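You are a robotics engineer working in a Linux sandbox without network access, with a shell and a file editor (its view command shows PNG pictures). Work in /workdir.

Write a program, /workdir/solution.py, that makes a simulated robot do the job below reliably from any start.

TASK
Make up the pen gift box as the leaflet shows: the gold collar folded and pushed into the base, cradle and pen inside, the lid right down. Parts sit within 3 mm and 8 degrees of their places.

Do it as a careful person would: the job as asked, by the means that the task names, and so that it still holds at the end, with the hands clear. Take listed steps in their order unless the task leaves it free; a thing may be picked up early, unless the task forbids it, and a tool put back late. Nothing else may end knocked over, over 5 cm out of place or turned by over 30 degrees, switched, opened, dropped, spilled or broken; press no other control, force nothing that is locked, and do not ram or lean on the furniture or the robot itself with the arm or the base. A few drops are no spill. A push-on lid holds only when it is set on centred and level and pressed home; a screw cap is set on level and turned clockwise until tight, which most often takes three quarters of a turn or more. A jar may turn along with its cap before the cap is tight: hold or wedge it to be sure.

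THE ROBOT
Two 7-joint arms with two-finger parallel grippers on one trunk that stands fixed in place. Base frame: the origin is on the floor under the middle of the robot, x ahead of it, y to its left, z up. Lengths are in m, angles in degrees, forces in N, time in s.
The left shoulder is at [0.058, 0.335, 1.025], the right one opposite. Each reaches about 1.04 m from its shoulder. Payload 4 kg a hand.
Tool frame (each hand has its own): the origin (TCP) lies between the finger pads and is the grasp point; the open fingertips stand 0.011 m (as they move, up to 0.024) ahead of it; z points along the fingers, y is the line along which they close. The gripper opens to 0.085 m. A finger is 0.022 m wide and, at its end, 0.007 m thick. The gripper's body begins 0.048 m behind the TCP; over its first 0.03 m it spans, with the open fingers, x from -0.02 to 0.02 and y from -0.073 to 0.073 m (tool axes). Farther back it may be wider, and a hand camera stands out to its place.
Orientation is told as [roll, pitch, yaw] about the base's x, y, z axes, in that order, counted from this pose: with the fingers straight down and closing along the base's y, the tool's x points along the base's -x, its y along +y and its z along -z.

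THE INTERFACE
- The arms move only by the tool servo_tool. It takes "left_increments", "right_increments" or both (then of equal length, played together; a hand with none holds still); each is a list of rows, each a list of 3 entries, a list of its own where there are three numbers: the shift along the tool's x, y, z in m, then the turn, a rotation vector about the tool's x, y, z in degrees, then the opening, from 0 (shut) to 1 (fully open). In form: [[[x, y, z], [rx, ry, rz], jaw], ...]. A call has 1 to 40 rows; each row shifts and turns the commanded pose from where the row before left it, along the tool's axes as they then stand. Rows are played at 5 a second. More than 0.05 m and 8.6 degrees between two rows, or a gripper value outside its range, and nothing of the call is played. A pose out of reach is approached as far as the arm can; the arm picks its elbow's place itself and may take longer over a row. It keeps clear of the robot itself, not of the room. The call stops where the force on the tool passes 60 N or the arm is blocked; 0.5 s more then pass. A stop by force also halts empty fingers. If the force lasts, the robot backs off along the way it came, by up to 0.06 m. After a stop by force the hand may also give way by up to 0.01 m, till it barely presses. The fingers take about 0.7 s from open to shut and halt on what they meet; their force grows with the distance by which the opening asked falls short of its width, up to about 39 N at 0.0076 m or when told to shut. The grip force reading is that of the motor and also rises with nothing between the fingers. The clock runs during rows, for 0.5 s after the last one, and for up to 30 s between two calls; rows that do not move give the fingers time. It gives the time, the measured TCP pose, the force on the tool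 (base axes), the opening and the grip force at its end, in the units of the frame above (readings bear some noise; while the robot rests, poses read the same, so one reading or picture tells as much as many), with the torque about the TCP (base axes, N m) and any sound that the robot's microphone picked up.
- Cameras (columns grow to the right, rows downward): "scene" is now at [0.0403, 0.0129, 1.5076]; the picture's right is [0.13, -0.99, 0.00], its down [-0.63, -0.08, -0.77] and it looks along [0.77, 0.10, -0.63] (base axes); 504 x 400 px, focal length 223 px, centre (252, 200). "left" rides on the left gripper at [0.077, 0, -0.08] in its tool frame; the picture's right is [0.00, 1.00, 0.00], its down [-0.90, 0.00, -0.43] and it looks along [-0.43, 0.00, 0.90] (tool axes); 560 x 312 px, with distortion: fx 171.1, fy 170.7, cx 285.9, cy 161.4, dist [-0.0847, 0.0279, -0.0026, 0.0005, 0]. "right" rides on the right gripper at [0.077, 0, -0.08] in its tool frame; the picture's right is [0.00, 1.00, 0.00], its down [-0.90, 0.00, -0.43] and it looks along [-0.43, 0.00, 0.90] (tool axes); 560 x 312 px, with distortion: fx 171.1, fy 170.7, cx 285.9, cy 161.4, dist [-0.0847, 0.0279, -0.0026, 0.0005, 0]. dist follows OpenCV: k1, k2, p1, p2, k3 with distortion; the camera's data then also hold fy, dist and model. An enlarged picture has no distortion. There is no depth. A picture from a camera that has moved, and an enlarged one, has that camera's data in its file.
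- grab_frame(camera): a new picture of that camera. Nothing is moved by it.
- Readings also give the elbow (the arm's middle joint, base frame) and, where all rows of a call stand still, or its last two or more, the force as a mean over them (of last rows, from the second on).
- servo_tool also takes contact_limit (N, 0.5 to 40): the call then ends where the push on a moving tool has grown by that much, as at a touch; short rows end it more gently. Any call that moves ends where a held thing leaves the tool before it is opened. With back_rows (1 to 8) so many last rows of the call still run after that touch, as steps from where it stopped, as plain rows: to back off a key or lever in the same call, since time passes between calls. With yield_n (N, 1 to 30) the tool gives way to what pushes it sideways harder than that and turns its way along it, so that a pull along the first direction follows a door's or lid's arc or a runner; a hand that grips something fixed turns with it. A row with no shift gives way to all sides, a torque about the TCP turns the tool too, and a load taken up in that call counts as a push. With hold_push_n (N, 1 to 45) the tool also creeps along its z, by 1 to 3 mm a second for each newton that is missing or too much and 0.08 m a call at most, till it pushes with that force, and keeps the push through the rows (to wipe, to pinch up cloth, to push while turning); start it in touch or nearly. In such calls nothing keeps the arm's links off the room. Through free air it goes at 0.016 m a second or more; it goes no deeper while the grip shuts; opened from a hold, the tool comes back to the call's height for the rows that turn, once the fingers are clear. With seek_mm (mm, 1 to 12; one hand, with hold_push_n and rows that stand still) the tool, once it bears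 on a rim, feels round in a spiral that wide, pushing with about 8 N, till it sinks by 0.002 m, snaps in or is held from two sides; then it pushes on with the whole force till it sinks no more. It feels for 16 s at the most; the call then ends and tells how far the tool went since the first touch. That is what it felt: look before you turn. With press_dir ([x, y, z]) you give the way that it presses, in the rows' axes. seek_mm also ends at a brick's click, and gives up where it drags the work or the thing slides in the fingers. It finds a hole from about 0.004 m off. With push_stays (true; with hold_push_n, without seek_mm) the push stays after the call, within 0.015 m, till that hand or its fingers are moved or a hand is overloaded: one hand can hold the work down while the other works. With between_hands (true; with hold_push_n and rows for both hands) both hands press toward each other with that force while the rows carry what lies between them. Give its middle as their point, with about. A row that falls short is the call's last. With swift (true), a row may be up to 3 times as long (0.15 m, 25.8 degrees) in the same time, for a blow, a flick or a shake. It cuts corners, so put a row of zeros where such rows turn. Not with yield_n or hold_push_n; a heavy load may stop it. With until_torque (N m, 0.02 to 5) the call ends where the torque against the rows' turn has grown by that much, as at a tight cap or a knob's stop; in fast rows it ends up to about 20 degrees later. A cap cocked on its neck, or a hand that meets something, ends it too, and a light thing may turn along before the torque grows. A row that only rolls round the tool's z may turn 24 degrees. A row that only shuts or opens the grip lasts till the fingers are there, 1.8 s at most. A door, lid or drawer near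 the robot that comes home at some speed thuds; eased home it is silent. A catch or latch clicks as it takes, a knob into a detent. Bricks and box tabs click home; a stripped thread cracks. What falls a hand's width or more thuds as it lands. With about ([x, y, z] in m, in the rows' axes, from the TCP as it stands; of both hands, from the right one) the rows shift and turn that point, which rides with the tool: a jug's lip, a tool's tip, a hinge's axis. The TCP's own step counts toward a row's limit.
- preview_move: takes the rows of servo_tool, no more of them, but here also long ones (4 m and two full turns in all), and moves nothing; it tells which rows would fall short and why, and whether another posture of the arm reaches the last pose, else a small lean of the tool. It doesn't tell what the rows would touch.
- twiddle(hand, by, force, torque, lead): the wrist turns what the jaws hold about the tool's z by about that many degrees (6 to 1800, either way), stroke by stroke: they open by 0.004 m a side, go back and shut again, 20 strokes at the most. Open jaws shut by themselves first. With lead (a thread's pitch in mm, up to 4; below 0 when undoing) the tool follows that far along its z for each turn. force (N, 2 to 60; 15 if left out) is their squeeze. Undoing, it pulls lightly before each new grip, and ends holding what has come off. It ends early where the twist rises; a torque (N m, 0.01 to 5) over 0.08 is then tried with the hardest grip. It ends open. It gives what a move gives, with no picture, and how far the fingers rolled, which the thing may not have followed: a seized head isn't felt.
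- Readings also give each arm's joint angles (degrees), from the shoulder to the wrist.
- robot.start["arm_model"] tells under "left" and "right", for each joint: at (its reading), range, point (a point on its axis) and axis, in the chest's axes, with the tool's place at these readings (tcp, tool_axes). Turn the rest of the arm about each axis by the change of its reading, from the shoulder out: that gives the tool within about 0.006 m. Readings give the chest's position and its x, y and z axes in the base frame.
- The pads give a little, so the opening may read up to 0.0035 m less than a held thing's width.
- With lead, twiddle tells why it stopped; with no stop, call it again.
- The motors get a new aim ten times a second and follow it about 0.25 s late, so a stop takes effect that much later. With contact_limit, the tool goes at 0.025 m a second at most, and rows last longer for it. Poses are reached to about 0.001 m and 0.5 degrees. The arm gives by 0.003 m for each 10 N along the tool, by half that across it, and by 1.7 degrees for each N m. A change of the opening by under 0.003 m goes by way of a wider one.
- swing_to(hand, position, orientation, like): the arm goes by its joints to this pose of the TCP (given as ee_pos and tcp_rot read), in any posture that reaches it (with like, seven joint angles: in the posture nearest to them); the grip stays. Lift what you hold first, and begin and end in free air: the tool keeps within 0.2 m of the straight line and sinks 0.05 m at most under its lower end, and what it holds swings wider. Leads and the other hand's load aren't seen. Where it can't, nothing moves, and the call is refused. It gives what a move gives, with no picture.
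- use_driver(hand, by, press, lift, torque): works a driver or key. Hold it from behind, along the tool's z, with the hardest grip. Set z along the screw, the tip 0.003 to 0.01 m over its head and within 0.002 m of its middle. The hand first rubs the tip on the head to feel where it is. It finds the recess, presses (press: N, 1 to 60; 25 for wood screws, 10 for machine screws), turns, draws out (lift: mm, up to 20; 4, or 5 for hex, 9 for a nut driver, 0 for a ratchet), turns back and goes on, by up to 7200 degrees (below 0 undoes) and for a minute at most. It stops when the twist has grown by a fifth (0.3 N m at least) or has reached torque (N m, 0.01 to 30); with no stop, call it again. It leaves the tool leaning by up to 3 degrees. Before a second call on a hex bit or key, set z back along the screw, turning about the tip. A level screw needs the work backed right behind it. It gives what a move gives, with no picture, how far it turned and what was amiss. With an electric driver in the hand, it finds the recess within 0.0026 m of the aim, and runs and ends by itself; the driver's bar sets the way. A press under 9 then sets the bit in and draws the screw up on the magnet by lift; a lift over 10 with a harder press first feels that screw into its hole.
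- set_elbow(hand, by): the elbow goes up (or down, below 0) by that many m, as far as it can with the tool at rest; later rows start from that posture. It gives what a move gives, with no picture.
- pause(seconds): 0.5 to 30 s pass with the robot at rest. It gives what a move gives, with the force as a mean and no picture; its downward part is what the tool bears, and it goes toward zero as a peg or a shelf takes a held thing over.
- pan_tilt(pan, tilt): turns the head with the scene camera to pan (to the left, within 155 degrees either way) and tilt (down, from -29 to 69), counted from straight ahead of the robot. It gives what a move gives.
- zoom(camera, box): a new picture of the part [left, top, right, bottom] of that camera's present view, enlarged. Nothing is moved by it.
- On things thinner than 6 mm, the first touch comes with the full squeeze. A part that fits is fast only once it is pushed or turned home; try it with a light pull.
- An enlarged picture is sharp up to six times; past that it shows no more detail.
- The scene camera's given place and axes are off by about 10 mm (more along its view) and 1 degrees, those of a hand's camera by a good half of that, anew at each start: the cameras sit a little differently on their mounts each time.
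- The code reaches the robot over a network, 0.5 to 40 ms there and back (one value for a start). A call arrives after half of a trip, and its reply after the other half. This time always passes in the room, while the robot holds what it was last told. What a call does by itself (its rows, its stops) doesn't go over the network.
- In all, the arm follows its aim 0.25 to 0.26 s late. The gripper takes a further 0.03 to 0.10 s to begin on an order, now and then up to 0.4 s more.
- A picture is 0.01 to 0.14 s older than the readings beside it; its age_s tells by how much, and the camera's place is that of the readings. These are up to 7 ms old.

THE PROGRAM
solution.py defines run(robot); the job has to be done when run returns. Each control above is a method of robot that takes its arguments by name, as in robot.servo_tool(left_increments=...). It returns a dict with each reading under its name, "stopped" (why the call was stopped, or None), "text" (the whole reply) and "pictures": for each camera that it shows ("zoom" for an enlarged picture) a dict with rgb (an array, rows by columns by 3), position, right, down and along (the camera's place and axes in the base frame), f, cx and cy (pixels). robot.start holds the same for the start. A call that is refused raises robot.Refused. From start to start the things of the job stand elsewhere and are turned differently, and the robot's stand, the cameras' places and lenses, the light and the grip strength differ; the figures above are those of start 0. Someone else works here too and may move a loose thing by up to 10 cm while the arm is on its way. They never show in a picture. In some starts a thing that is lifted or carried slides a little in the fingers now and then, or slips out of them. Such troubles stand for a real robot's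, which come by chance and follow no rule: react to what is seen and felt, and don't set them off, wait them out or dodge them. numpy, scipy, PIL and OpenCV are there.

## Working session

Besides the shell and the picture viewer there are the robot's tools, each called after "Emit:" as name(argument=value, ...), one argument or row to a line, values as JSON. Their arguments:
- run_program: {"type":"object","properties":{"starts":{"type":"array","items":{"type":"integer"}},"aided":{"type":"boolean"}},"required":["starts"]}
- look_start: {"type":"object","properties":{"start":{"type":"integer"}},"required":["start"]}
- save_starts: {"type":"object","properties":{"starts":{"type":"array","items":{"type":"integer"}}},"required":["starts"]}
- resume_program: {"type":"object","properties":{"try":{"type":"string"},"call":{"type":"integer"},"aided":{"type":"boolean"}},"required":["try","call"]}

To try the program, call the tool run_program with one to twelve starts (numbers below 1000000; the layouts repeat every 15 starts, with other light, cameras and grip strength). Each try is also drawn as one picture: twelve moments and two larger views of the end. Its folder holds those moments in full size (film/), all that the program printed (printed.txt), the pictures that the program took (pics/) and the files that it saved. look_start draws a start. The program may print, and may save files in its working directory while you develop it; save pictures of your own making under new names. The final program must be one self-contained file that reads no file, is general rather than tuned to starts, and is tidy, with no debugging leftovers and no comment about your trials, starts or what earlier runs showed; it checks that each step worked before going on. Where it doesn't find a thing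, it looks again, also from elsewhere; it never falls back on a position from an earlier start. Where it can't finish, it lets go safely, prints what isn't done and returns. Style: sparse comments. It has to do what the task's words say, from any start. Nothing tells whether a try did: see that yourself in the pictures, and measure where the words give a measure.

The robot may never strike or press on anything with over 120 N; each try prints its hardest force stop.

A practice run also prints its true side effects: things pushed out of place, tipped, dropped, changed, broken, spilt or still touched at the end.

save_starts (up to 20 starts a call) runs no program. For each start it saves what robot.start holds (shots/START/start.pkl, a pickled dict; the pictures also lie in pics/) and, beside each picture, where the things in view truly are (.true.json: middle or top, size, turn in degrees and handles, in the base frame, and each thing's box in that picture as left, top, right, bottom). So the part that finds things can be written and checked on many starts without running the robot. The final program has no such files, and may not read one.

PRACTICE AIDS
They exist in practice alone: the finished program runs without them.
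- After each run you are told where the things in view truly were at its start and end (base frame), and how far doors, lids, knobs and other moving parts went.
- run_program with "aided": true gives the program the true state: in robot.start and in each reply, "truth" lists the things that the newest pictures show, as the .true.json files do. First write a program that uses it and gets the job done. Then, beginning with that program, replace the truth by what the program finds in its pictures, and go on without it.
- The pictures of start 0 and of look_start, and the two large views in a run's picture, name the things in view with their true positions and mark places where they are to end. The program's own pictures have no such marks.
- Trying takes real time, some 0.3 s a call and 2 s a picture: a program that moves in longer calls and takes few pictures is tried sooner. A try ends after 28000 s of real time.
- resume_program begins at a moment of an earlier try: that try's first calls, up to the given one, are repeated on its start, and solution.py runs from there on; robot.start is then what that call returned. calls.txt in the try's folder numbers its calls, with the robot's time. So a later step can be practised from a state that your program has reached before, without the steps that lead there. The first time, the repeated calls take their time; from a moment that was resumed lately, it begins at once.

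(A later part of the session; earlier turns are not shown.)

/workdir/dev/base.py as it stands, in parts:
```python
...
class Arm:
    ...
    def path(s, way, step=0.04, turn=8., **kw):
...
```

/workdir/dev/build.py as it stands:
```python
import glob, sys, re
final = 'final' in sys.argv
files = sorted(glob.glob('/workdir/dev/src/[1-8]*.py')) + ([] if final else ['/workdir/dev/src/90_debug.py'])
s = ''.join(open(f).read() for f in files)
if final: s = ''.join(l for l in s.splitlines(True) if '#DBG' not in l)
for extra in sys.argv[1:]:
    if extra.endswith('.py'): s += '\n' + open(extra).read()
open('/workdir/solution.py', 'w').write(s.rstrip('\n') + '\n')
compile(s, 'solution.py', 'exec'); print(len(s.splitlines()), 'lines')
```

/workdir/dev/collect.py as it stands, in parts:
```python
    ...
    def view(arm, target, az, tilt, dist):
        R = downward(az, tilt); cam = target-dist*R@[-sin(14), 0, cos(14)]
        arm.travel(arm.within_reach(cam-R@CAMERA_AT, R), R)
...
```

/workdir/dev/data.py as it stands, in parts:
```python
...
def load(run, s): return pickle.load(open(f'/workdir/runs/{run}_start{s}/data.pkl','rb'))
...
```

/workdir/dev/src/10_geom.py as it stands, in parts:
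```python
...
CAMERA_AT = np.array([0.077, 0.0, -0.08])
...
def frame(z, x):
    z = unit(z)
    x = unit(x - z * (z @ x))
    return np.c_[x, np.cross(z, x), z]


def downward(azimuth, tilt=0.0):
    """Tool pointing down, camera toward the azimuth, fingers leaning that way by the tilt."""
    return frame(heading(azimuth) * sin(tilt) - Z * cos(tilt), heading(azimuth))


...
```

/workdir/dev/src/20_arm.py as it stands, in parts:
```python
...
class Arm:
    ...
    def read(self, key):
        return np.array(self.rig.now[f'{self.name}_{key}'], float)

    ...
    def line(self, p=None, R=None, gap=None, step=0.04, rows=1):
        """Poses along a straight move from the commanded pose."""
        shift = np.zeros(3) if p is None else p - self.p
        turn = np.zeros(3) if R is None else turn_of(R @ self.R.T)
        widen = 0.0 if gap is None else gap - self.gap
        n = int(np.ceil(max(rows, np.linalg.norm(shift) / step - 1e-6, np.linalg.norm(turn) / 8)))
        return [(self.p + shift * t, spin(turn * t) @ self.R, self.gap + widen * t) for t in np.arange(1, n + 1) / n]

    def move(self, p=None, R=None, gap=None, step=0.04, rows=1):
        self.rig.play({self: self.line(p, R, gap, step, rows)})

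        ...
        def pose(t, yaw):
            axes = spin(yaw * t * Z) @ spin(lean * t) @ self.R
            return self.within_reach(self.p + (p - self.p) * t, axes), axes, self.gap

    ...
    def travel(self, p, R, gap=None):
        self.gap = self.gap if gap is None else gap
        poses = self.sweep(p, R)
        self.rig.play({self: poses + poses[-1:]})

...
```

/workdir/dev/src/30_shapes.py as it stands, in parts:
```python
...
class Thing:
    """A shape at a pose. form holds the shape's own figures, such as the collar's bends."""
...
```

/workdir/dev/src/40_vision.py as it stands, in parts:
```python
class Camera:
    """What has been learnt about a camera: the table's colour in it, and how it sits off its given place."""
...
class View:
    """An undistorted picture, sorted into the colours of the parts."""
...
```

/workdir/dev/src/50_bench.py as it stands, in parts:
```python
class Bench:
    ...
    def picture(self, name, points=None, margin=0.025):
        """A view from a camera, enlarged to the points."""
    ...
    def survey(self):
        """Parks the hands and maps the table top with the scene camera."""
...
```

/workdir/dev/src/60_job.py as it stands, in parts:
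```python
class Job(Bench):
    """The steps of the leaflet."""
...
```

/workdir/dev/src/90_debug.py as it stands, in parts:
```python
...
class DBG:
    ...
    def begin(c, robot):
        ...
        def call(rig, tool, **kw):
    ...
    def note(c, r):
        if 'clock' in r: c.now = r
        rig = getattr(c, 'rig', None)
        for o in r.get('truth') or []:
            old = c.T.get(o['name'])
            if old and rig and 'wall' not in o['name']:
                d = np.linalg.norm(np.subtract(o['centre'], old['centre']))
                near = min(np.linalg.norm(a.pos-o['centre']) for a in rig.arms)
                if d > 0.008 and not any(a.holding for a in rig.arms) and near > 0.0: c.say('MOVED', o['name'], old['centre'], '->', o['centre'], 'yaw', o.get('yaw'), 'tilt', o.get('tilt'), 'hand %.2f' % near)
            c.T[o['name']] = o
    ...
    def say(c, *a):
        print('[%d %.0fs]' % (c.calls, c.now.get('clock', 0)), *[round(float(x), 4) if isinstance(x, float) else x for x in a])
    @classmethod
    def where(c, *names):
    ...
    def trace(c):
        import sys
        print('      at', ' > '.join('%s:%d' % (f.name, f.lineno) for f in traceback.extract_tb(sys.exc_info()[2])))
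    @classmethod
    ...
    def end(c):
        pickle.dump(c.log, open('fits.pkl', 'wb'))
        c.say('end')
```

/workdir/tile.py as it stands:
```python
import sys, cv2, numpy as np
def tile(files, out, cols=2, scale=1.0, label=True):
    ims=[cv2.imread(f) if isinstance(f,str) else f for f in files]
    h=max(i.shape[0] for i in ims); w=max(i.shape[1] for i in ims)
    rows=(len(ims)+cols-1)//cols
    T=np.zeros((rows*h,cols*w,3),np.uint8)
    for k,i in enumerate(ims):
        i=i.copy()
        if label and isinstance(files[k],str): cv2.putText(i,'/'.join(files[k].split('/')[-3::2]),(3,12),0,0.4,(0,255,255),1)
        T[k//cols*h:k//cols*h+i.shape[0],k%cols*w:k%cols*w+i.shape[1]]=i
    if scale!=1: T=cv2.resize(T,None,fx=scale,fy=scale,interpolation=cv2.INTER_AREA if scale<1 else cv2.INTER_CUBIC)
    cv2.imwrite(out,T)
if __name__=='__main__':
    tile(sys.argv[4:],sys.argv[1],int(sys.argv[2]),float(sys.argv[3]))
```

```bash
cd /workdir && sed -n '/swept/,$p' runs/018_start1/printed.txt | cut -c1-200
```

```text
[136 201s] swept [-0.5  1.6 -0.6] [-0.4 -1.9 -0.2]
[140 204s] #27 collar held right [574.52 -86.85 825.69] tilt [-0.62  0.27] [53. 52. 62. 60.] m [0.98 0.45] err [-0.5  1.2 -0.6] yaw 0.3 walls {'l': 62, 'f': 53, 'b': 53, 'r': 60}
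[141 204s] #28 base left [574.91 -88.48 740.14] tilt [-0. -0.]  m [0.98] err [-0.1  0.5  0.1] yaw 0.2
[151 221s] #29 collar held right [574.27 -88.65 761.92] tilt [-0.06  0.53] [49. 53. 57. 55.] m [0.99] err [-0.7  0.4  0.7] yaw 0.2 walls {'l': 56, 'f': 53, 'b': 53, 'r': 55}
[156 231s] MOVED gold card collar [0.575, -0.089, 0.762] -> [0.576, -0.086, 0.744] yaw -90.0 tilt 0 hand 0.02
[156 231s] pressed 0.0031 [-1.4 -1.5  9.7] 0.0673 [1.39 0.98 3.09] [ 0.1  -0.5  -0.08] base[0.577, -0.086, 0.752] y90.0 t0
[157 232s] lifted [ 0.7 -0.2  0.2] 0.0745 [ 0.69 -0.52  9.59] base[0.575, -0.09, 0.752] y90.0 t0
[160 234s] #30 box right [575.1  -89.53 739.8 ] tilt [-0.  0.] [90. 88. 89. 89.] m [0.71] err [ 0.1  0.5 -0.2] yaw 0.4
[160 234s] ===== cradle
[164 240s] #31 box scene [571.27 -92.35 740.34] tilt [-0. -0.] [88. 88. 88. 88.] m [0.75] err [-3.7 -2.4  0.3] yaw -0.7
[164 240s] #32 rest scene [ 647.22 -206.38  740.36] tilt [-0. -0.]  m [0.97] err [-2.8 -6.4  0.4] yaw -0.6
[164 240s] #33 pen scene [ 763.57 -244.04  740.54] tilt [-0.16 -0.  ]  m [0.92] err [-0.4 -7.   0.5] yaw -0.9
[164 240s] #34 lid scene [716.54 -35.73 740.36] tilt [ 0. -0.]  m [0.85] err [ 1.5 -3.7  0.4] yaw 0.2
[164 240s] #35 cradle scene [772.82 317.39 740.37] tilt [-0.  0.]  m [0.95] err [1.8 2.4 0.4] yaw 0.2
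[167 246s] #36 cradle left [770.87 315.22 740.36] tilt [-0.  0.]  m [1.] err [-0.1  0.2  0.4] yaw 0.3
[170 248s] #37 cradle left [770.6  315.15 740.36] tilt [-0.  0.]  m [1. 1.] err [-0.4  0.1  0.4] yaw 0.4
[175 255s] grasp left width 0.0177 force 27.9 [-0.6 -0.1  0.6] [ 0.51 -0.72 -1.23]
[179 260s] #38 cradle held left [637.59 -92.93 802.12] tilt [ 2.95 -0.11]  m [0.66] err [-1.4  1.6  2.1] yaw -0.7
[180 260s] #39 box left [575.47 -88.67 740.2 ] tilt [ 0. -0.] [90. 88. 88. 88.] m [0.88] err [0.5 1.3 0.2] yaw 0.2
[183 264s] #40 box left [574.8  -88.73 739.89] tilt [ 0. -0.] [91. 89. 88. 88.] m [0.9  0.68] err [-0.2  1.3 -0.1] yaw 0.3
[184 264s] #41 box left [573.94 -87.91 740.34] tilt [ 0. -0.] [88. 88. 88. 88.] m [0.78] err [-1.1  2.1  0.3] yaw 0.3
[184 264s] #42 box left [714.03 -31.09 740.37] tilt [-0. -0.] [88. 88. 88. 88.] m [0.33] err [139.   58.9   0.4] yaw 87.5
[184 264s] #43 box left [ 530.63 -145.84  740.35] tilt [ 0. -0.] [88. 88. 88. 88.] m [0.19] err [-44.4 -55.8   0.3] yaw -88.8
[187 267s] #44 cradle held left [577.22 -88.24 790.3 ] tilt [-2.87  0.39]  m [0.82] err [-0.8 -0.8  0.3] yaw -0.1
[191 271s] cradle down [-0.05 -0.3  31.06] [ 0.1 -0.6 -0.5]
[195 274s] #45 cradle held left [640.37 -84.84 802.55] tilt [-2.98 -0.23]  m [0.69] err [-0.6 -0.4  0.5] yaw 0.8
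[196 274s] #46 box left [575.35 -88.46 740.18] tilt [0. 0.] [90. 88. 88. 88.] m [0.96] err [0.4 1.5 0.2] yaw 0.0
[199 278s] #47 box left [574.89 -88.55 739.87] tilt [0. 0.] [90. 89. 88. 89.] m [0.97 0.92] err [-0.1  1.4 -0.1] yaw 0.1
[202 280s] #48 cradle held left [575.52 -90.49 794.85] tilt [-0.14  0.14]  m [0.93] err [-0.5 -0.5 -0.1] yaw 0.0
[208 289s] cradle down [-0.6  -0.11  0.2 ] [-0.5 -0.2  1.5]
[211 293s] MOVED pen box base [0.575, -0.089, 0.752] -> [0.576, -0.088, 0.812] yaw 90.0 tilt 0 hand 0.02
[211 293s] MOVED gold card collar [0.575, -0.089, 0.744] -> [0.576, -0.088, 0.804] yaw -90.0 tilt 0 hand 0.03
[211 293s] MOVED velvet pen cradle [0.575, -0.089, 0.755] -> [0.576, -0.088, 0.816] yaw 90.0 tilt 0 hand 0.02
[211 293s] ===== pen
[212 294s] MOVED pen box base [0.576, -0.088, 0.812] -> [0.577, -0.088, 0.837] yaw 90.0 tilt 0 hand 0.02
[212 294s] MOVED gold card collar [0.576, -0.088, 0.804] -> [0.577, -0.088, 0.828] yaw -90.0 tilt 0 hand 0.03
[212 294s] MOVED velvet pen cradle [0.576, -0.088, 0.816] -> [0.578, -0.087, 0.84] yaw 90.0 tilt 0 hand 0.02
[213 298s] MOVED pen box base [0.577, -0.088, 0.837] -> [0.453, 0.502, 0.972] yaw -180.0 tilt 18 hand 0.03
[213 298s] MOVED gold card collar [0.577, -0.088, 0.828] -> [0.45, 0.501, 0.965] yaw 0.0 tilt 18 hand 0.03
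[213 298s] MOVED velvet pen cradle [0.578, -0.087, 0.84] -> [0.454, 0.502, 0.976] yaw -180.0 tilt 18 hand 0.02
[216 302s] MOVED pen box base [0.453, 0.501, 0.972] -> [0.539, 0.305, 0.904] yaw 177.0 tilt 6 hand 0.02
[216 302s] MOVED gold card collar [0.45, 0.501, 0.965] -> [0.539, 0.305, 0.895] yaw -3.0 tilt 6 hand 0.03
[216 302s] MOVED velvet pen cradle [0.454, 0.501, 0.976] -> [0.538, 0.306, 0.907] yaw 176.0 tilt 6 hand 0.02
[218 303s] #49 box left [680.7  299.59 740.34] tilt [ 0. -0.] [88. 88. 88. 88.] m [0.27] err [ 141.7   -6.4 -151.7] yaw 89.8
[218 303s] #50 box left [627.1  357.16 740.34] tilt [-0.  0.] [88. 88. 88. 88.] m [0.34] err [  88.1   51.2 -151.7] yaw 2.1
[218 303s] #51 box left [622.12 271.37 740.34] tilt [0. 0.] [88. 88. 88. 88.] m [0.45] err [  83.1  -34.6 -151.7] yaw -1.3
[219 305s] MOVED pen box base [0.539, 0.306, 0.904] -> [0.452, 0.502, 0.974] yaw -180.0 tilt 19 hand 0.03
[219 305s] MOVED gold card collar [0.54, 0.305, 0.896] -> [0.449, 0.502, 0.967] yaw 0.0 tilt 19 hand 0.03
[219 305s] MOVED velvet pen cradle [0.538, 0.306, 0.907] -> [0.453, 0.502, 0.978] yaw 180.0 tilt 19 hand 0.02
[220 309s] MOVED pen box base [0.452, 0.502, 0.974] -> [0.547, 0.089, 0.906] yaw 153.0 tilt 6 hand 0.02
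[220 309s] MOVED gold card collar [0.449, 0.502, 0.967] -> [0.548, 0.089, 0.897] yaw -27.0 tilt 6 hand 0.03
[220 309s] MOVED velvet pen cradle [0.453, 0.502, 0.978] -> [0.547, 0.089, 0.909] yaw 153.0 tilt 6 hand 0.02
[222 310s] #52 box left [678.62  26.02 740.34] tilt [-0. -0.] [88. 88. 88. 88.] m [0.25] err [ 131.6  -63.  -152.7] yaw -86.2
[222 310s] #53 box left [649.66 101.36 740.34] tilt [ 0. -0.] [88. 88. 88. 88.] m [0.26] err [ 102.7   12.4 -152.7] yaw 2.8
[222 310s] #54 box left [714.52 -36.13 740.35] tilt [-0.  0.] [88. 88. 88. 88.] m [0.22] err [ 167.5 -125.1 -152.6] yaw 27.9
[223 314s] MOVED pen box base [0.547, 0.089, 0.905] -> [0.453, 0.504, 0.971] yaw 180.0 tilt 19 hand 0.02
[223 314s] MOVED gold card collar [0.548, 0.088, 0.897] -> [0.45, 0.504, 0.963] yaw 0.0 tilt 19 hand 0.03
[223 314s] MOVED velvet pen cradle [0.547, 0.089, 0.909] -> [0.455, 0.505, 0.974] yaw 180.0 tilt 19 hand 0.02
[224 317s] MOVED pen box base [0.453, 0.504, 0.971] -> [0.739, 0.304, 0.902] yaw 178.0 tilt 6 hand 0.02
[224 317s] MOVED gold card collar [0.45, 0.504, 0.963] -> [0.74, 0.304, 0.894] yaw -2.0 tilt 6 hand 0.03
[224 317s] MOVED velvet pen cradle [0.455, 0.505, 0.974] -> [0.739, 0.304, 0.905] yaw 178.0 tilt 6 hand 0.02
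[226 318s] #55 box left [880.8  300.42 740.34] tilt [ 0. -0.] [88. 88. 88. 88.] m [0.27] err [ 141.8   -3.6 -149.7] yaw -89.9
[226 318s] #56 box left [600.   326.   740.35] tilt [0. 0.] [88. 88. 88. 88.] m 0 err [-139.    22.  -149.6] yaw -4.0
[226 318s] #57 box left [825.82 357.02 740.34] tilt [-0.  0.] [88. 88. 88. 88.] m [0.33] err [  86.8   53.  -149.7] yaw 2.1
[227 321s] MOVED pen box base [0.739, 0.304, 0.902] -> [0.452, 0.5, 0.973] yaw -180.0 tilt 19 hand 0.03
[227 321s] MOVED gold card collar [0.74, 0.304, 0.894] -> [0.449, 0.5, 0.966] yaw 0.0 tilt 19 hand 0.03
[227 321s] MOVED velvet pen cradle [0.739, 0.304, 0.905] -> [0.454, 0.5, 0.977] yaw 180.0 tilt 19 hand 0.02
[228 325s] MOVED pen box base [0.452, 0.5, 0.973] -> [0.743, 0.079, 0.905] yaw 160.0 tilt 6 hand 0.02
[228 325s] MOVED gold card collar [0.449, 0.5, 0.966] -> [0.744, 0.079, 0.897] yaw -20.0 tilt 6 hand 0.03
[228 325s] MOVED velvet pen cradle [0.454, 0.5, 0.977] -> [0.744, 0.08, 0.908] yaw 160.0 tilt 6 hand 0.02
[230 326s] #58 box left [880.47  32.06 740.34] tilt [ 0. -0.] [88. 88. 88. 88.] m [0.25] err [ 137.5  -47.9 -151.7] yaw 89.5
[230 326s] #59 box left [845.94 102.4  740.34] tilt [ 0. -0.] [88. 88. 88. 88.] m [0.32] err [ 102.9   22.4 -151.7] yaw 2.1
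[230 326s] #60 box left [600.   142.   740.35] tilt [0. 0.] [88. 88. 88. 88.] m 0 err [-143.    62.  -151.6] yaw 8.0
[231 330s] MOVED pen box base [0.743, 0.08, 0.904] -> [0.454, 0.502, 0.973] yaw -180.0 tilt 19 hand 0.03
[231 330s] MOVED gold card collar [0.744, 0.079, 0.896] -> [0.452, 0.502, 0.965] yaw 0.0 tilt 19 hand 0.03
[231 330s] MOVED velvet pen cradle [0.744, 0.08, 0.908] -> [0.456, 0.502, 0.976] yaw 180.0 tilt 19 hand 0.02
[238 340s] #61 box right [715.59 -32.16 740.35] tilt [-0. -0.] [88. 88. 88. 88.] m [0.33] err [ 260.6 -534.2 -220.6] yaw -2.4
[246 356s] #62 box right [990.   -24.   740.35] tilt [0. 0.] [88. 88. 88. 88.] m 0 err [ 535.  -526.  -220.6] yaw -90.0
[246 356s] #63 box right [715.42 -29.59 740.35] tilt [-0. -0.] [88. 88. 88. 88.] m [0.19] err [ 260.4 -531.6 -220.6] yaw 0.2
pen: the box is nowhere to be seen
      at work:1281 > pen_step:1236 > fetch:1181 > find:735
Not done: pen
[247 360s] end
```

```bash
cd /workdir && cat dev/e7.py | head -60; python3 tile.py /tmp/a.png 2 1 runs/018_start1/fit0{38_0,39_0,44_0,48_0}.jpg
```

```text
def run(robot):
    b = Bot(robot, MODEL); L, R = b.L, b.Rt
    T = b.truth
    L.go(L.p+Z*0.03, jaw=1); L.go([0.554, -0.02, 0.88]); R.go([0.5, -0.3, 0.98])
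    b.peek(L, [0.554, -0.02, 0.76], 110)
    c = np.array([0.771, 0.315, 0.751]); u = hdir(5)
    G = tilted(u, 15)
    L.travel(c+Z*0.10, G, 0.5); b.peek(L, c, 130)
    L.go(c+Z*0.05-u*0.09, tilted(u, 0)); b.peek(L, c-u*0.08, 60)
    p = c.copy(); p[2] = 0.7745
    L.go(p+Z*0.03, G); L.go(p, step=0.015); L.go(jaw=0, n=8); L.show('cradle'); b.tell('cradle')
    L.go(p+Z*0.06, step=0.02); b.tell('cradle'); b.grab('left')
    W = np.array([0.554, -0.0203, 0.7745+0.0045])
    L.travel(W+Z*0.05, tilted(-Y, 15)); L.fix(); L.show(); b.tell('cradle', 'base')
    b.peek(R, W, 60); b.grab('left')
    L.go(W, step=0.005, contact_limit=5); L.show(); b.tell('cradle', 'base')
    L.go(jaw=(L.width+0.007)/0.085, n=4); L.go(L.p+Z*0.08, step=0.02); b.tell('cradle', 'collar', 'base')
    L.travel(W+Z*0.07, tilted(X, 0), 1); b.peek(L, W-Z*0.02, 130)
    L.go([0.55, 0.3, 0.95])
    c = np.array([0.764, -0.237, 0.746]); u = hdir(-12)
    G = tilted(u, 15); p = c.copy(); p[2] = 0.7685
    R.travel(c+Z*0.09, G, 0.4); b.peek(R, c, 130)
    R.go(p, step=0.015); R.go(jaw=0, n=8); R.show('pen'); b.tell('pen')
    R.go(p+Z*0.06, step=0.02); b.tell('pen'); b.grab('right')
    W = np.array([0.554, -0.0203, 0.7685+0.012])
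    R.travel(W+Z*0.04, tilted(Y, 15)); R.fix(); R.show(); b.tell('pen')
    R.go(W, step=0.005, contact_limit=3); R.show(); b.tell('pen')
    R.go(jaw=(R.width+0.007)/0.085, n=4); R.go(R.p+Z*0.08, step=0.02); b.tell('pen', 'cradle', 'collar', 'base')
    R.travel(W+Z*0.07, tilted(X, 0), 1); b.peek(R, W-Z*0.02, 130)
    c = np.array([0.715, -0.032, 0.75]); u = hdir(-3)
    G = tilted(u, 15); p = c.copy(); p[2] = 0.767
    R.travel(c+Z*0.09, G, 1); b.peek(R, c, 130)
    R.go(p, step=0.015); R.go(jaw=0.052/0.085, n=6); R.show('lid'); b.tell('lid')
    R.go(p+Z*0.06, step=0.02); b.tell('lid'); b.grab('right')
    W = np.array([0.554, -0.0203, 0.767+0.024])
    R.travel(W+Z*0.04, tilted(Y, 15)); R.fix(); R.show(); b.tell('lid')
    L.travel([0.50, 0.2, 0.86], tilted([0.2, -1, 0], 55))
    b.peek(L, W, 70)
    for z in np.arange(0.016, -0.004, -0.002):
        R.go(W+Z*z, n=2); R.show(round(z, 3)); b.tell('lid', 'collar')
        if R.force[2] > 25: break
    b.peek(L, W, 70)
```

View /tmp/a.png

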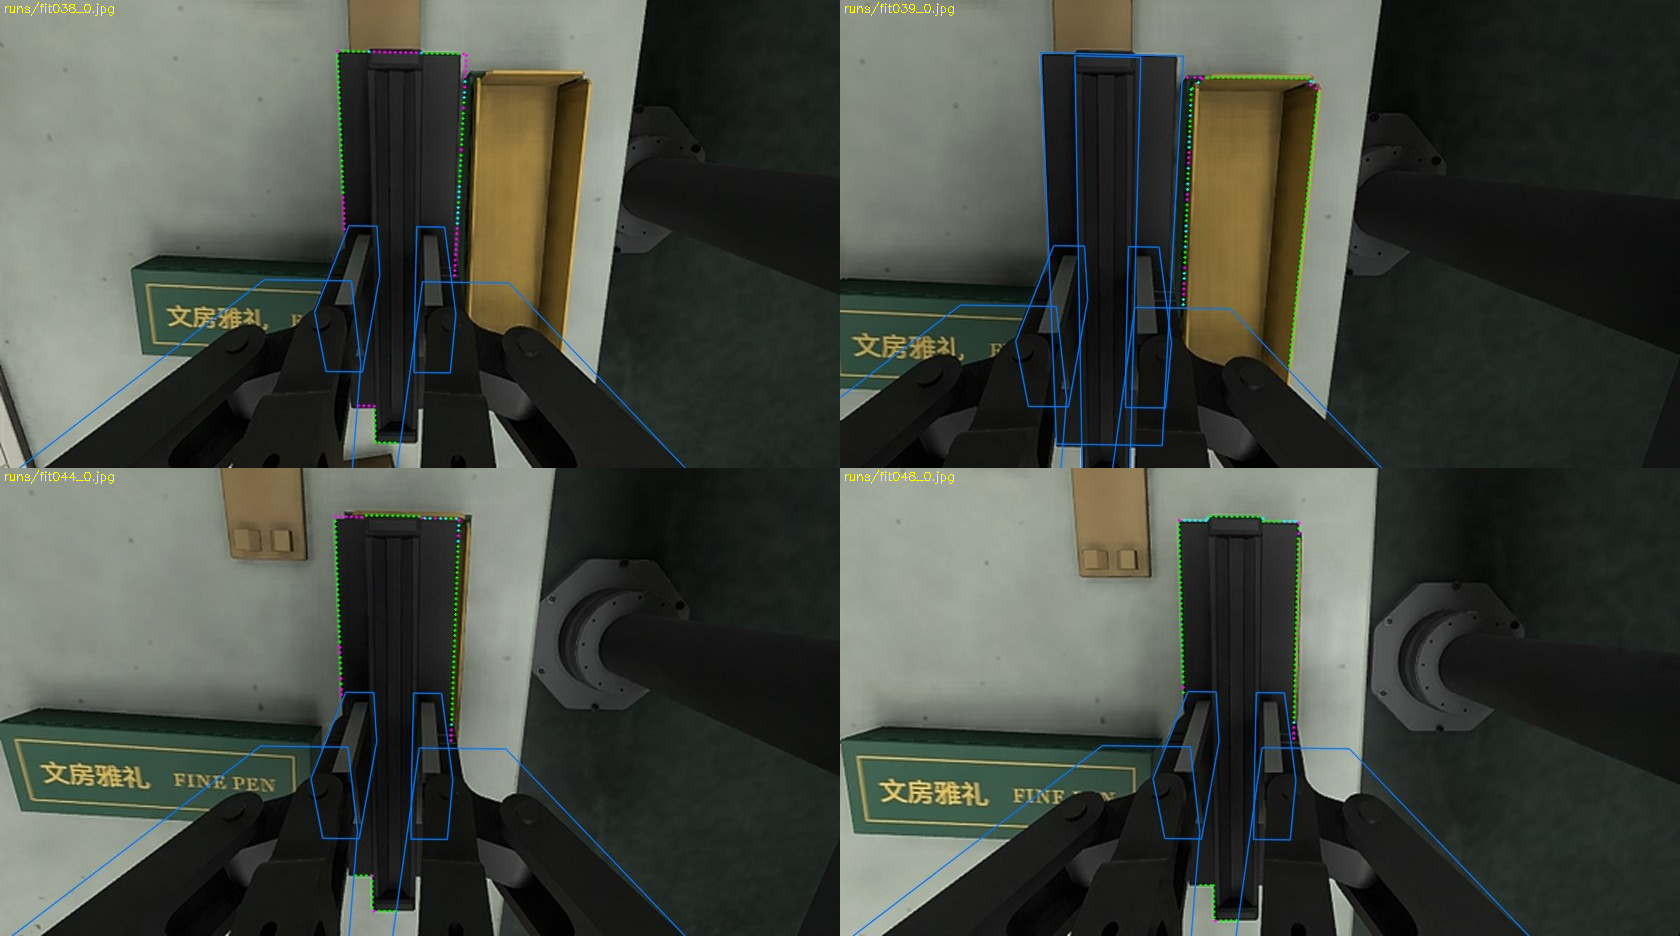

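```bash
cd /workdir && python3 - <<'E'
p='dev/src/90_debug.py'; s=open(p).read()
s=s.replace("""        print('[%d %.0fs]' % (c.calls, c.now.get('clock', 0)), *[round(float(x), 4) if isinstance(x, float) else x for x in a])
""","""        with open('log.txt', 'a') as f: print('[%d %.0fs]' % (c.calls, c.now.get('clock', 0)), *[round(float(x), 4) if isinstance(x, float) else x for x in a], file=f)
""")
s=s.replace("""        print('      at', ' > '.join('%s:%d' % (f.name, f.lineno) for f in traceback.extract_tb(sys.exc_info()[2])))""",
"""        c.say('SETBACK', sys.exc_info()[1], 'at', ' > '.join('%s:%d' % (f.name, f.lineno) for f in traceback.extract_tb(sys.exc_info()[2])))""")
s=s.replace("if d > 0.008 and not any(a.holding for a in rig.arms) and near > 0.0:","if d > 0.008 and min(near, min(np.linalg.norm(a.pos-old['centre']) for a in rig.arms)) > 0.0 and (abs(o['centre'][2]-old['centre'][2]) < 0.004 and o['centre'][2] < 0.78):")
s=s.replace("""        c.say('end')""","""        c.say('end')""")
open(p,'w').write(s)
E
cat > dev/x2.py <<'E'
def run(robot):
    DBG.begin(robot)
    j = Job(robot); j.survey()
    L = j.rig.left
    j.rig.call('pan_tilt', pan=0, tilt=40)
    j.lenses['scene'] = lens = j.rig.call('grab_frame', camera='scene')['pictures']['scene']
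    o, al = np.array(lens['position']), np.array(lens['along'])
    p = o+al*0.52
    out = []
    for R in (frame(np.array(lens['down']), al), frame(np.array(lens['down']), -np.array(lens['right']))):
      for g in (0.0, 0.022, 0.06, 0.085):
        L.travel(p, R, g); L.move(rows=4)
        v = j.picture('scene', p[None]-R[:, 2]*0.03, 0.07)
        out.append(dict(rgb=v.rgb, o=v.origin, A=v.axes, f=v.f, c=v.centre, p=L.pos, R=L.axes, w=L.width))
    pickle.dump(out, open('prof.pkl', 'wb'))
E
python3 dev/build.py dev/x2.py
```

```text
1390 lines
```

Emit:
run_program(
  starts=[1],
)

```text
start 1: the program crashed; ended at 17 s after 8 calls; force stops 0; side effects: none; picture: runs/019_start1/film.png
truly, at the start (base frame, m): pen box base middle [0.817, 0.106, 0.752], turned 122.0 degrees; gold card collar middle [0.658, 0.16, 0.753], turned -80.0 degrees; velvet pen cradle middle [0.771, 0.315, 0.751], turned -175.0 degrees; lacquer pen middle [0.764, -0.237, 0.746], turned -12.0 degrees; pen box lid middle [0.715, -0.032, 0.75], turned 177.0 degrees; pen rest middle [0.65, -0.2, 0.745], turned -90.0 degrees; gold card collar left wall middle [0.641, 0.258, 0.753], turned to -0.0 degrees (shut 90.0, open 0.0); gold card collar front wall middle [0.617, 0.153, 0.753], turned to -0.0 degrees (shut 90.0, open 0.0); gold card collar back wall middle [0.699, 0.168, 0.753], turned to -0.0 degrees (shut 90.0, open 0.0); gold card collar right wall middle [0.675, 0.063, 0.753], turned to -0.0 degrees (shut 90.0, open 0.0)
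truly, at the end (base frame, m): pen box base middle [0.817, 0.106, 0.752], turned 122.0 degrees; gold card collar middle [0.658, 0.16, 0.753], turned -80.0 degrees; velvet pen cradle middle [0.771, 0.315, 0.751], turned -175.0 degrees; lacquer pen middle [0.764, -0.237, 0.746], turned -12.0 degrees; pen box lid middle [0.715, -0.032, 0.75], turned 177.0 degrees; gold card collar front wall middle [0.617, 0.153, 0.753], turned to -0.0 degrees (shut 90.0, open 0.0); gold card collar left wall middle [0.641, 0.258, 0.753], turned to -0.0 degrees (shut 90.0, open 0.0); pen rest middle [0.65, -0.2, 0.745], turned -90.0 degrees; gold card collar right wall middle [0.675, 0.063, 0.753], turned to -0.0 degrees (shut 90.0, open 0.0); gold card collar back wall middle [0.699, 0.168, 0.753], turned to -0.0 degrees (shut 90.0, open 0.0)
truly, parts that move: gold card collar left wall turns from 90 (shut) to 0 (open) degrees: -0 at the start, -0 to -0 on the way, -0 at the end; gold card collar front wall turns from 90 (shut) to 0 (open) degrees: -0 at the start, -0 to -0 on the way, -0 at the end; gold card collar back wall turns from 90 (shut) to 0 (open) degrees: -0 at the start, -0 to -0 on the way, -0 at the end; gold card collar right wall turns from 90 (shut) to 0 (open) degrees: -0 at the start, -0 to -0 on the way, -0 at the end
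Traceback (most recent call last):
  File "solution.py", line 1387, in run
    L.travel(p, R, g); L.move(rows=4)
    ~~~~~~~~^^^^^^^^^
  File "solution.py", line 204, in travel
    self.rig.play({self: poses + poses[-1:]})
    ~~~~~~~~~~~~~^^^^^^^^^^^^^^^^^^^^^^^^^^^^
  File "solution.py", line 258, in play
    raise Setback(why)
<run_path>.Setback: left hand out of reach, approached as far as the arm can
```

```bash
cd /workdir && cat > dev/x2.py <<'E'
def run(robot):
    DBG.begin(robot)
    j = Job(robot); j.survey()
    L, Rt = j.arms
    j.cameras['right'].offset = np.array([3.43e-3,1.93e-3,8.96e-3,-.02,-.4,.51])
    p = np.array([0.6, 0.12, 0.92])
    R = frame(0.902*Y+0.431*X, -0.431*Y+0.902*X)
    Rt.travel(p+Z*0.01-Y*0.26-R@CAMERA_AT, R)
    out = []
    for R in (downward(90), downward(0)):
      for g in (0.0, 0.022, 0.06, 0.085):
        L.travel(p, R, g); L.move(rows=4)
        v = j.picture('right', p[None]-R[:, 2]*0.02, 0.075)
        o, A = v.pose()
        out.append(dict(rgb=v.rgb, o=o, A=A, f=v.f, c=v.centre, p=L.pos, R=L.axes, w=L.width))
    pickle.dump(out, open('prof.pkl', 'wb'))
E
python3 dev/build.py dev/x2.py
```

```text
1391 lines
```

Emit:
run_program(
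  starts=[1],
  aided=true,
)

```text
start 1: the program ran to its end; ended at 50 s after 38 calls; force stops 0; side effects: none; picture: runs/020_start1/film.png
truly, at the start (base frame, m): pen box base middle [0.817, 0.106, 0.752], turned 122.0 degrees; gold card collar middle [0.658, 0.16, 0.753], turned -80.0 degrees; velvet pen cradle middle [0.771, 0.315, 0.751], turned -175.0 degrees; lacquer pen middle [0.764, -0.237, 0.746], turned -12.0 degrees; pen box lid middle [0.715, -0.032, 0.75], turned 177.0 degrees; pen rest middle [0.65, -0.2, 0.745], turned -90.0 degrees; gold card collar left wall middle [0.641, 0.258, 0.753], turned to -0.0 degrees (shut 90.0, open 0.0); gold card collar front wall middle [0.617, 0.153, 0.753], turned to -0.0 degrees (shut 90.0, open 0.0); gold card collar back wall middle [0.699, 0.168, 0.753], turned to -0.0 degrees (shut 90.0, open 0.0); gold card collar right wall middle [0.675, 0.063, 0.753], turned to -0.0 degrees (shut 90.0, open 0.0)
truly, at the end (base frame, m): pen box base middle [0.817, 0.106, 0.752], turned 122.0 degrees; gold card collar middle [0.658, 0.16, 0.753], turned -80.0 degrees; velvet pen cradle middle [0.771, 0.315, 0.751], turned -175.0 degrees; lacquer pen middle [0.764, -0.237, 0.746], turned -12.0 degrees; pen box lid middle [0.715, -0.032, 0.75], turned 177.0 degrees; gold card collar front wall middle [0.617, 0.153, 0.753], turned to -0.0 degrees (shut 90.0, open 0.0); gold card collar right wall middle [0.675, 0.063, 0.753], turned to -0.0 degrees (shut 90.0, open 0.0); gold card collar back wall middle [0.699, 0.168, 0.753], turned to -0.0 degrees (shut 90.0, open 0.0); gold card collar left wall middle [0.641, 0.258, 0.753], turned to -0.0 degrees (shut 90.0, open 0.0); pen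 rest middle [0.65, -0.2, 0.745], turned -90.0 degrees; leaflet middle [1.013, 0.092, 0.873], turned -87.0 degrees
truly, parts that move: gold card collar left wall turns from 90 (shut) to 0 (open) degrees: -0 at the start, -0 to -0 on the way, -0 at the end; gold card collar front wall turns from 90 (shut) to 0 (open) degrees: -0 at the start, -0 to -0 on the way, -0 at the end; gold card collar back wall turns from 90 (shut) to 0 (open) degrees: -0 at the start, -0 to -0 on the way, -0 at the end; gold card collar right wall turns from 90 (shut) to 0 (open) degrees: -0 at the start, -0 to -0 on the way, -0 at the end
```

```bash
cd /workdir && cat > /tmp/t.py <<'E'
import pickle, numpy as np, cv2
D=pickle.load(open('/workdir/runs/020_start1/prof.pkl','rb'))
ims=[]
for k in (1,2,3,5):
    d=D[k]; S=4000.
    a=np.arange(-0.08,0.08,1/S); z=np.arange(-0.075,0.035,1/S)
    ax=d['R'][:,1] if k<4 else d['R'][:,0]
    P=d['p']+a[None,:,None]*ax+z[:,None,None]*d['R'][:,2]
    l=(P-d['o'])@d['A']; uv=(l[...,:2]/l[...,2:]*d['f']+d['c']).astype('f4')
    im=cv2.remap(np.clip(255*(d['rgb']/255)**0.5,0,255).astype(np.uint8),uv,None,cv2.INTER_CUBIC)[...,::-1].copy()
    for t in np.arange(-0.08,0.081,0.01):
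        cv2.line(im,(int((t+0.08)*S),0),(int((t+0.08)*S),1000),(0,200,255) if abs(t)>1e-6 else (0,0,255),1)
        cv2.line(im,(0,int((t+0.075)*S)),(1000,int((t+0.075)*S)),(0,200,255) if abs(t)>1e-6 else (0,0,255),1)
    cv2.putText(im,'%.4f'%d['w'],(5,20),0,0.6,(255,0,0),2); ims.append(im)
cv2.imwrite('/tmp/a.png',np.vstack([np.hstack(ims[:2]),np.hstack(ims[2:])]))
E
python3 /tmp/t.py
```

```text
(no output)
```

View /tmp/a.png

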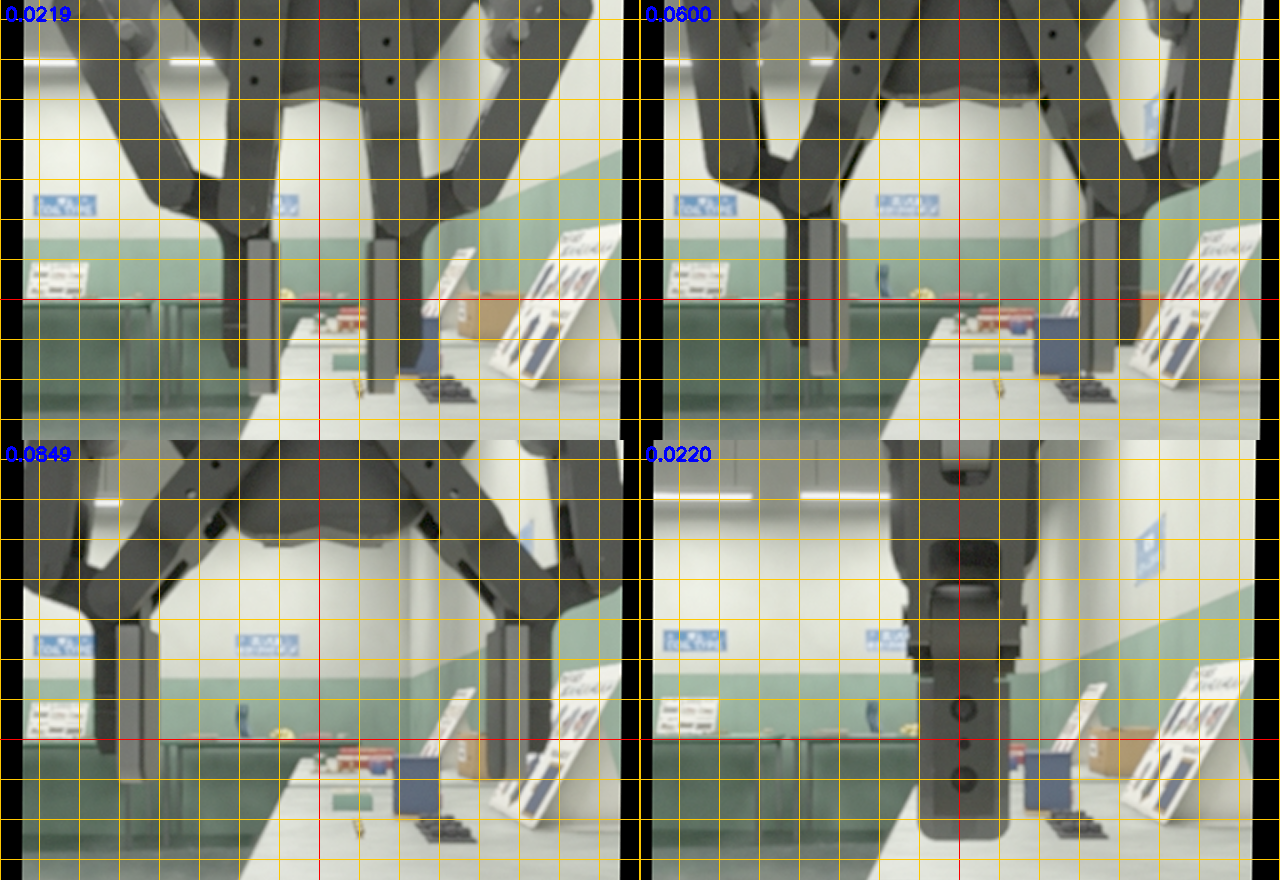

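```bash
cd /workdir && cat >> dev/lib.py <<'E'
import pickle
def replay(run, n):
    f = next(x for x in pickle.load(open(glob.glob(f'/workdir/runs/{run}*/fits.pkl')[0], 'rb')) if x['n'] == n)
    views = []
    for v in f['views']:
        c = Camera(v['cam'][0]); c.white, c.offset = v['cam'][1:]
        views.append(View(c, dict(v['pic'], rgb=cv2.imdecode(v['png'], 1)), v['way']))
    s, p, R, form = f['thing']
    return views, Thing(globals()[s], p, R, form), f['truth']
def maps(view, names=('black', 'green', 'gold')):
    return (np.dstack([view.maps[n] for n in names])*255).astype(np.uint8)
E
cat > /tmp/t.py <<'E'
import sys; sys.path.insert(0,'/workdir')
from dev.lib import *
ims=[]
for n in (38,45):
    (v,),t,T=replay('018',n)
    ims.append(np.hstack([cv2.resize((255*(v.rgb/255)**0.5).astype(np.uint8)[...,::-1],None,fx=1.4,fy=1.4),cv2.resize(maps(v),None,fx=1.4,fy=1.4)]))
cv2.imwrite('/tmp/a.png',np.vstack(ims))
E
python3 /tmp/t.py
```

```text
(no output)
```

View /tmp/a.png

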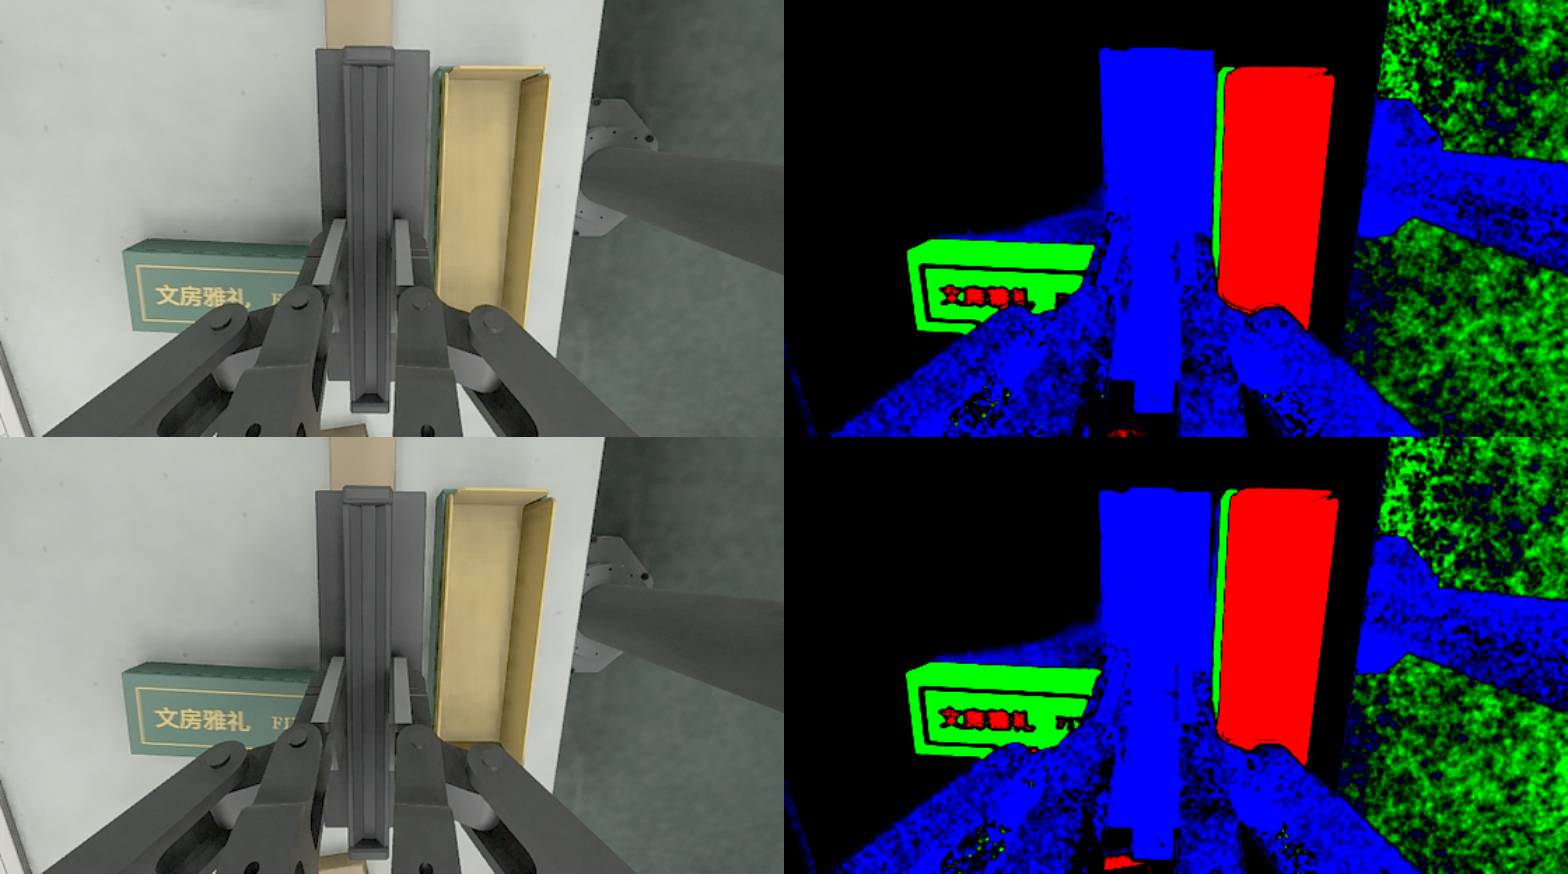

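```bash
cd /workdir && cat dev/data.py; cat dev/collect.py | head -40; cat > /tmp/t.py <<'E'
import sys; sys.path.insert(0,'/workdir')
from dev.lib import *
for s in (0,2,3,5,6,7,9,12):
    D=load('012',s)
    if s==0: print(type(D), (D.keys() if isinstance(D,dict) else D[0].keys()))
    break
E
python3 /tmp/t.py
```

```text
import pickle, glob, numpy as np, cv2
def load(run, s): return pickle.load(open(f'/workdir/runs/{run}_start{s}/data.pkl','rb'))
def sheet(ims, cols, out='/tmp/t.png', scale=1.0, labels=None):
    ims=[cv2.resize(np.ascontiguousarray(i[...,::-1]),None,fx=scale,fy=scale,interpolation=cv2.INTER_AREA if scale<1 else cv2.INTER_CUBIC) for i in ims]
    h=max(i.shape[0] for i in ims); w=max(i.shape[1] for i in ims)
    rows=(len(ims)+cols-1)//cols; S=np.zeros((h*rows,w*cols,3),np.uint8)
    for k,i in enumerate(ims):
        if labels: cv2.putText(i,str(labels[k]),(3,14),0,0.5,(0,255,255),1)
        S[k//cols*h:k//cols*h+i.shape[0],k%cols*w:k%cols*w+i.shape[1]]=i
    cv2.imwrite(out,S)
import pickle
def run(robot):
    rig = Rig(robot); T = {}; out = []
    def note(r):
        for o in r.get('truth') or []: T[o['name']] = o
    note(robot.start)
    def keep(tag, cam, r, key):
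        note(r); pic = dict(r['pictures'][key]); out.append(dict(tag=tag, cam=cam, pic=pic, truth=dict(T), now={k: v for k, v in rig.now.items() if k not in ('pictures', 'truth', 'text')})); return pic
    def zoom(tag, arm, pts):
        pos = arm.pos+arm.axes@CAMERA_AT; A = arm.axes@CAMERA_AXES
        c = (np.array(pts)-pos)@A; uv = c[:, :2]/c[:, 2:]*171+[286, 161]
        lo, hi = uv.min(0), uv.max(0); mid = (lo+hi)/2; hw = min(279, max((hi-lo)[0]/2, (hi-lo)[1]/2*560/312)); hh = hw*312/560
        mid = np.clip(mid, [hw, hh], [560-hw, 312-hh])
        return keep(tag, arm.name, rig.call('zoom', camera=arm.name, box=[int(mid[0]-hw), int(mid[1]-hh), int(mid[0]+hw), int(mid[1]+hh)]), 'zoom')
    def corners(o, m, size=None):
        a, b = size or o['size'][:2]; u = heading(o['yaw']); v = heading(o['yaw']+90)
        return [np.array(o['centre'])+i*u*(a/2+m)+j*v*(b/2+m) for i in (-1, 1) for j in (-1, 1)]
    def park(arm): return np.array([0.45, 0.5*arm.side, 1.0]), downward(0, 0)
    for arm in rig.arms: arm.travel(*park(arm))
    rig.call('pan_tilt', pan=0, tilt=49)
    keep('scene', 'scene', rig.call('grab_frame', camera='scene'), 'scene')
    keep('scenez', 'scene', rig.call('zoom', camera='scene', box=[122, 97, 382, 303]), 'zoom')
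    def view(arm, target, az, tilt, dist):
        R = downward(az, tilt); cam = target-dist*R@[-sin(14), 0, cos(14)]
        arm.travel(arm.within_reach(cam-R@CAMERA_AT, R), R)
    o = T['gold card collar']; c = np.array(o['centre'])
    for arm in rig.arms:
        a0 = bearing(c-arm.shoulder)
        for az, tilt, d in [(0, 10, 0.30), (70, 30, 0.21), (0, 40, 0.2), (-70, 30, 0.21), (-20, 0, 0.19)]:
            view(arm, c, a0+az*arm.side, tilt, d)
            zoom('calib', arm, corners(o, 0.03, (0.23, 0.116)))
        keep('wide', arm.name, rig.call('grab_frame', camera=arm.name), arm.name)
        for name in ['pen box base', 'velvet pen cradle'] if arm.side > 0 else ['pen box lid', 'lacquer pen', 'pen rest']:
            t = T[name]; p = np.array(t['centre']); a0 = bearing(p-arm.shoulder)
            for da in [0, 60] if name != 'pen rest' else [0]:
                view(arm, p, a0+wrap(t['yaw']+da-a0, 180), 25, 0.19)
                zoom(name.split()[-1], arm, corners(t, 0.03))
        arm.travel(*park(arm))
    pickle.dump(out, open('data.pkl', 'wb'))
<class 'list'> dict_keys(['tag', 'cam', 'pic', 'truth', 'now'])
```

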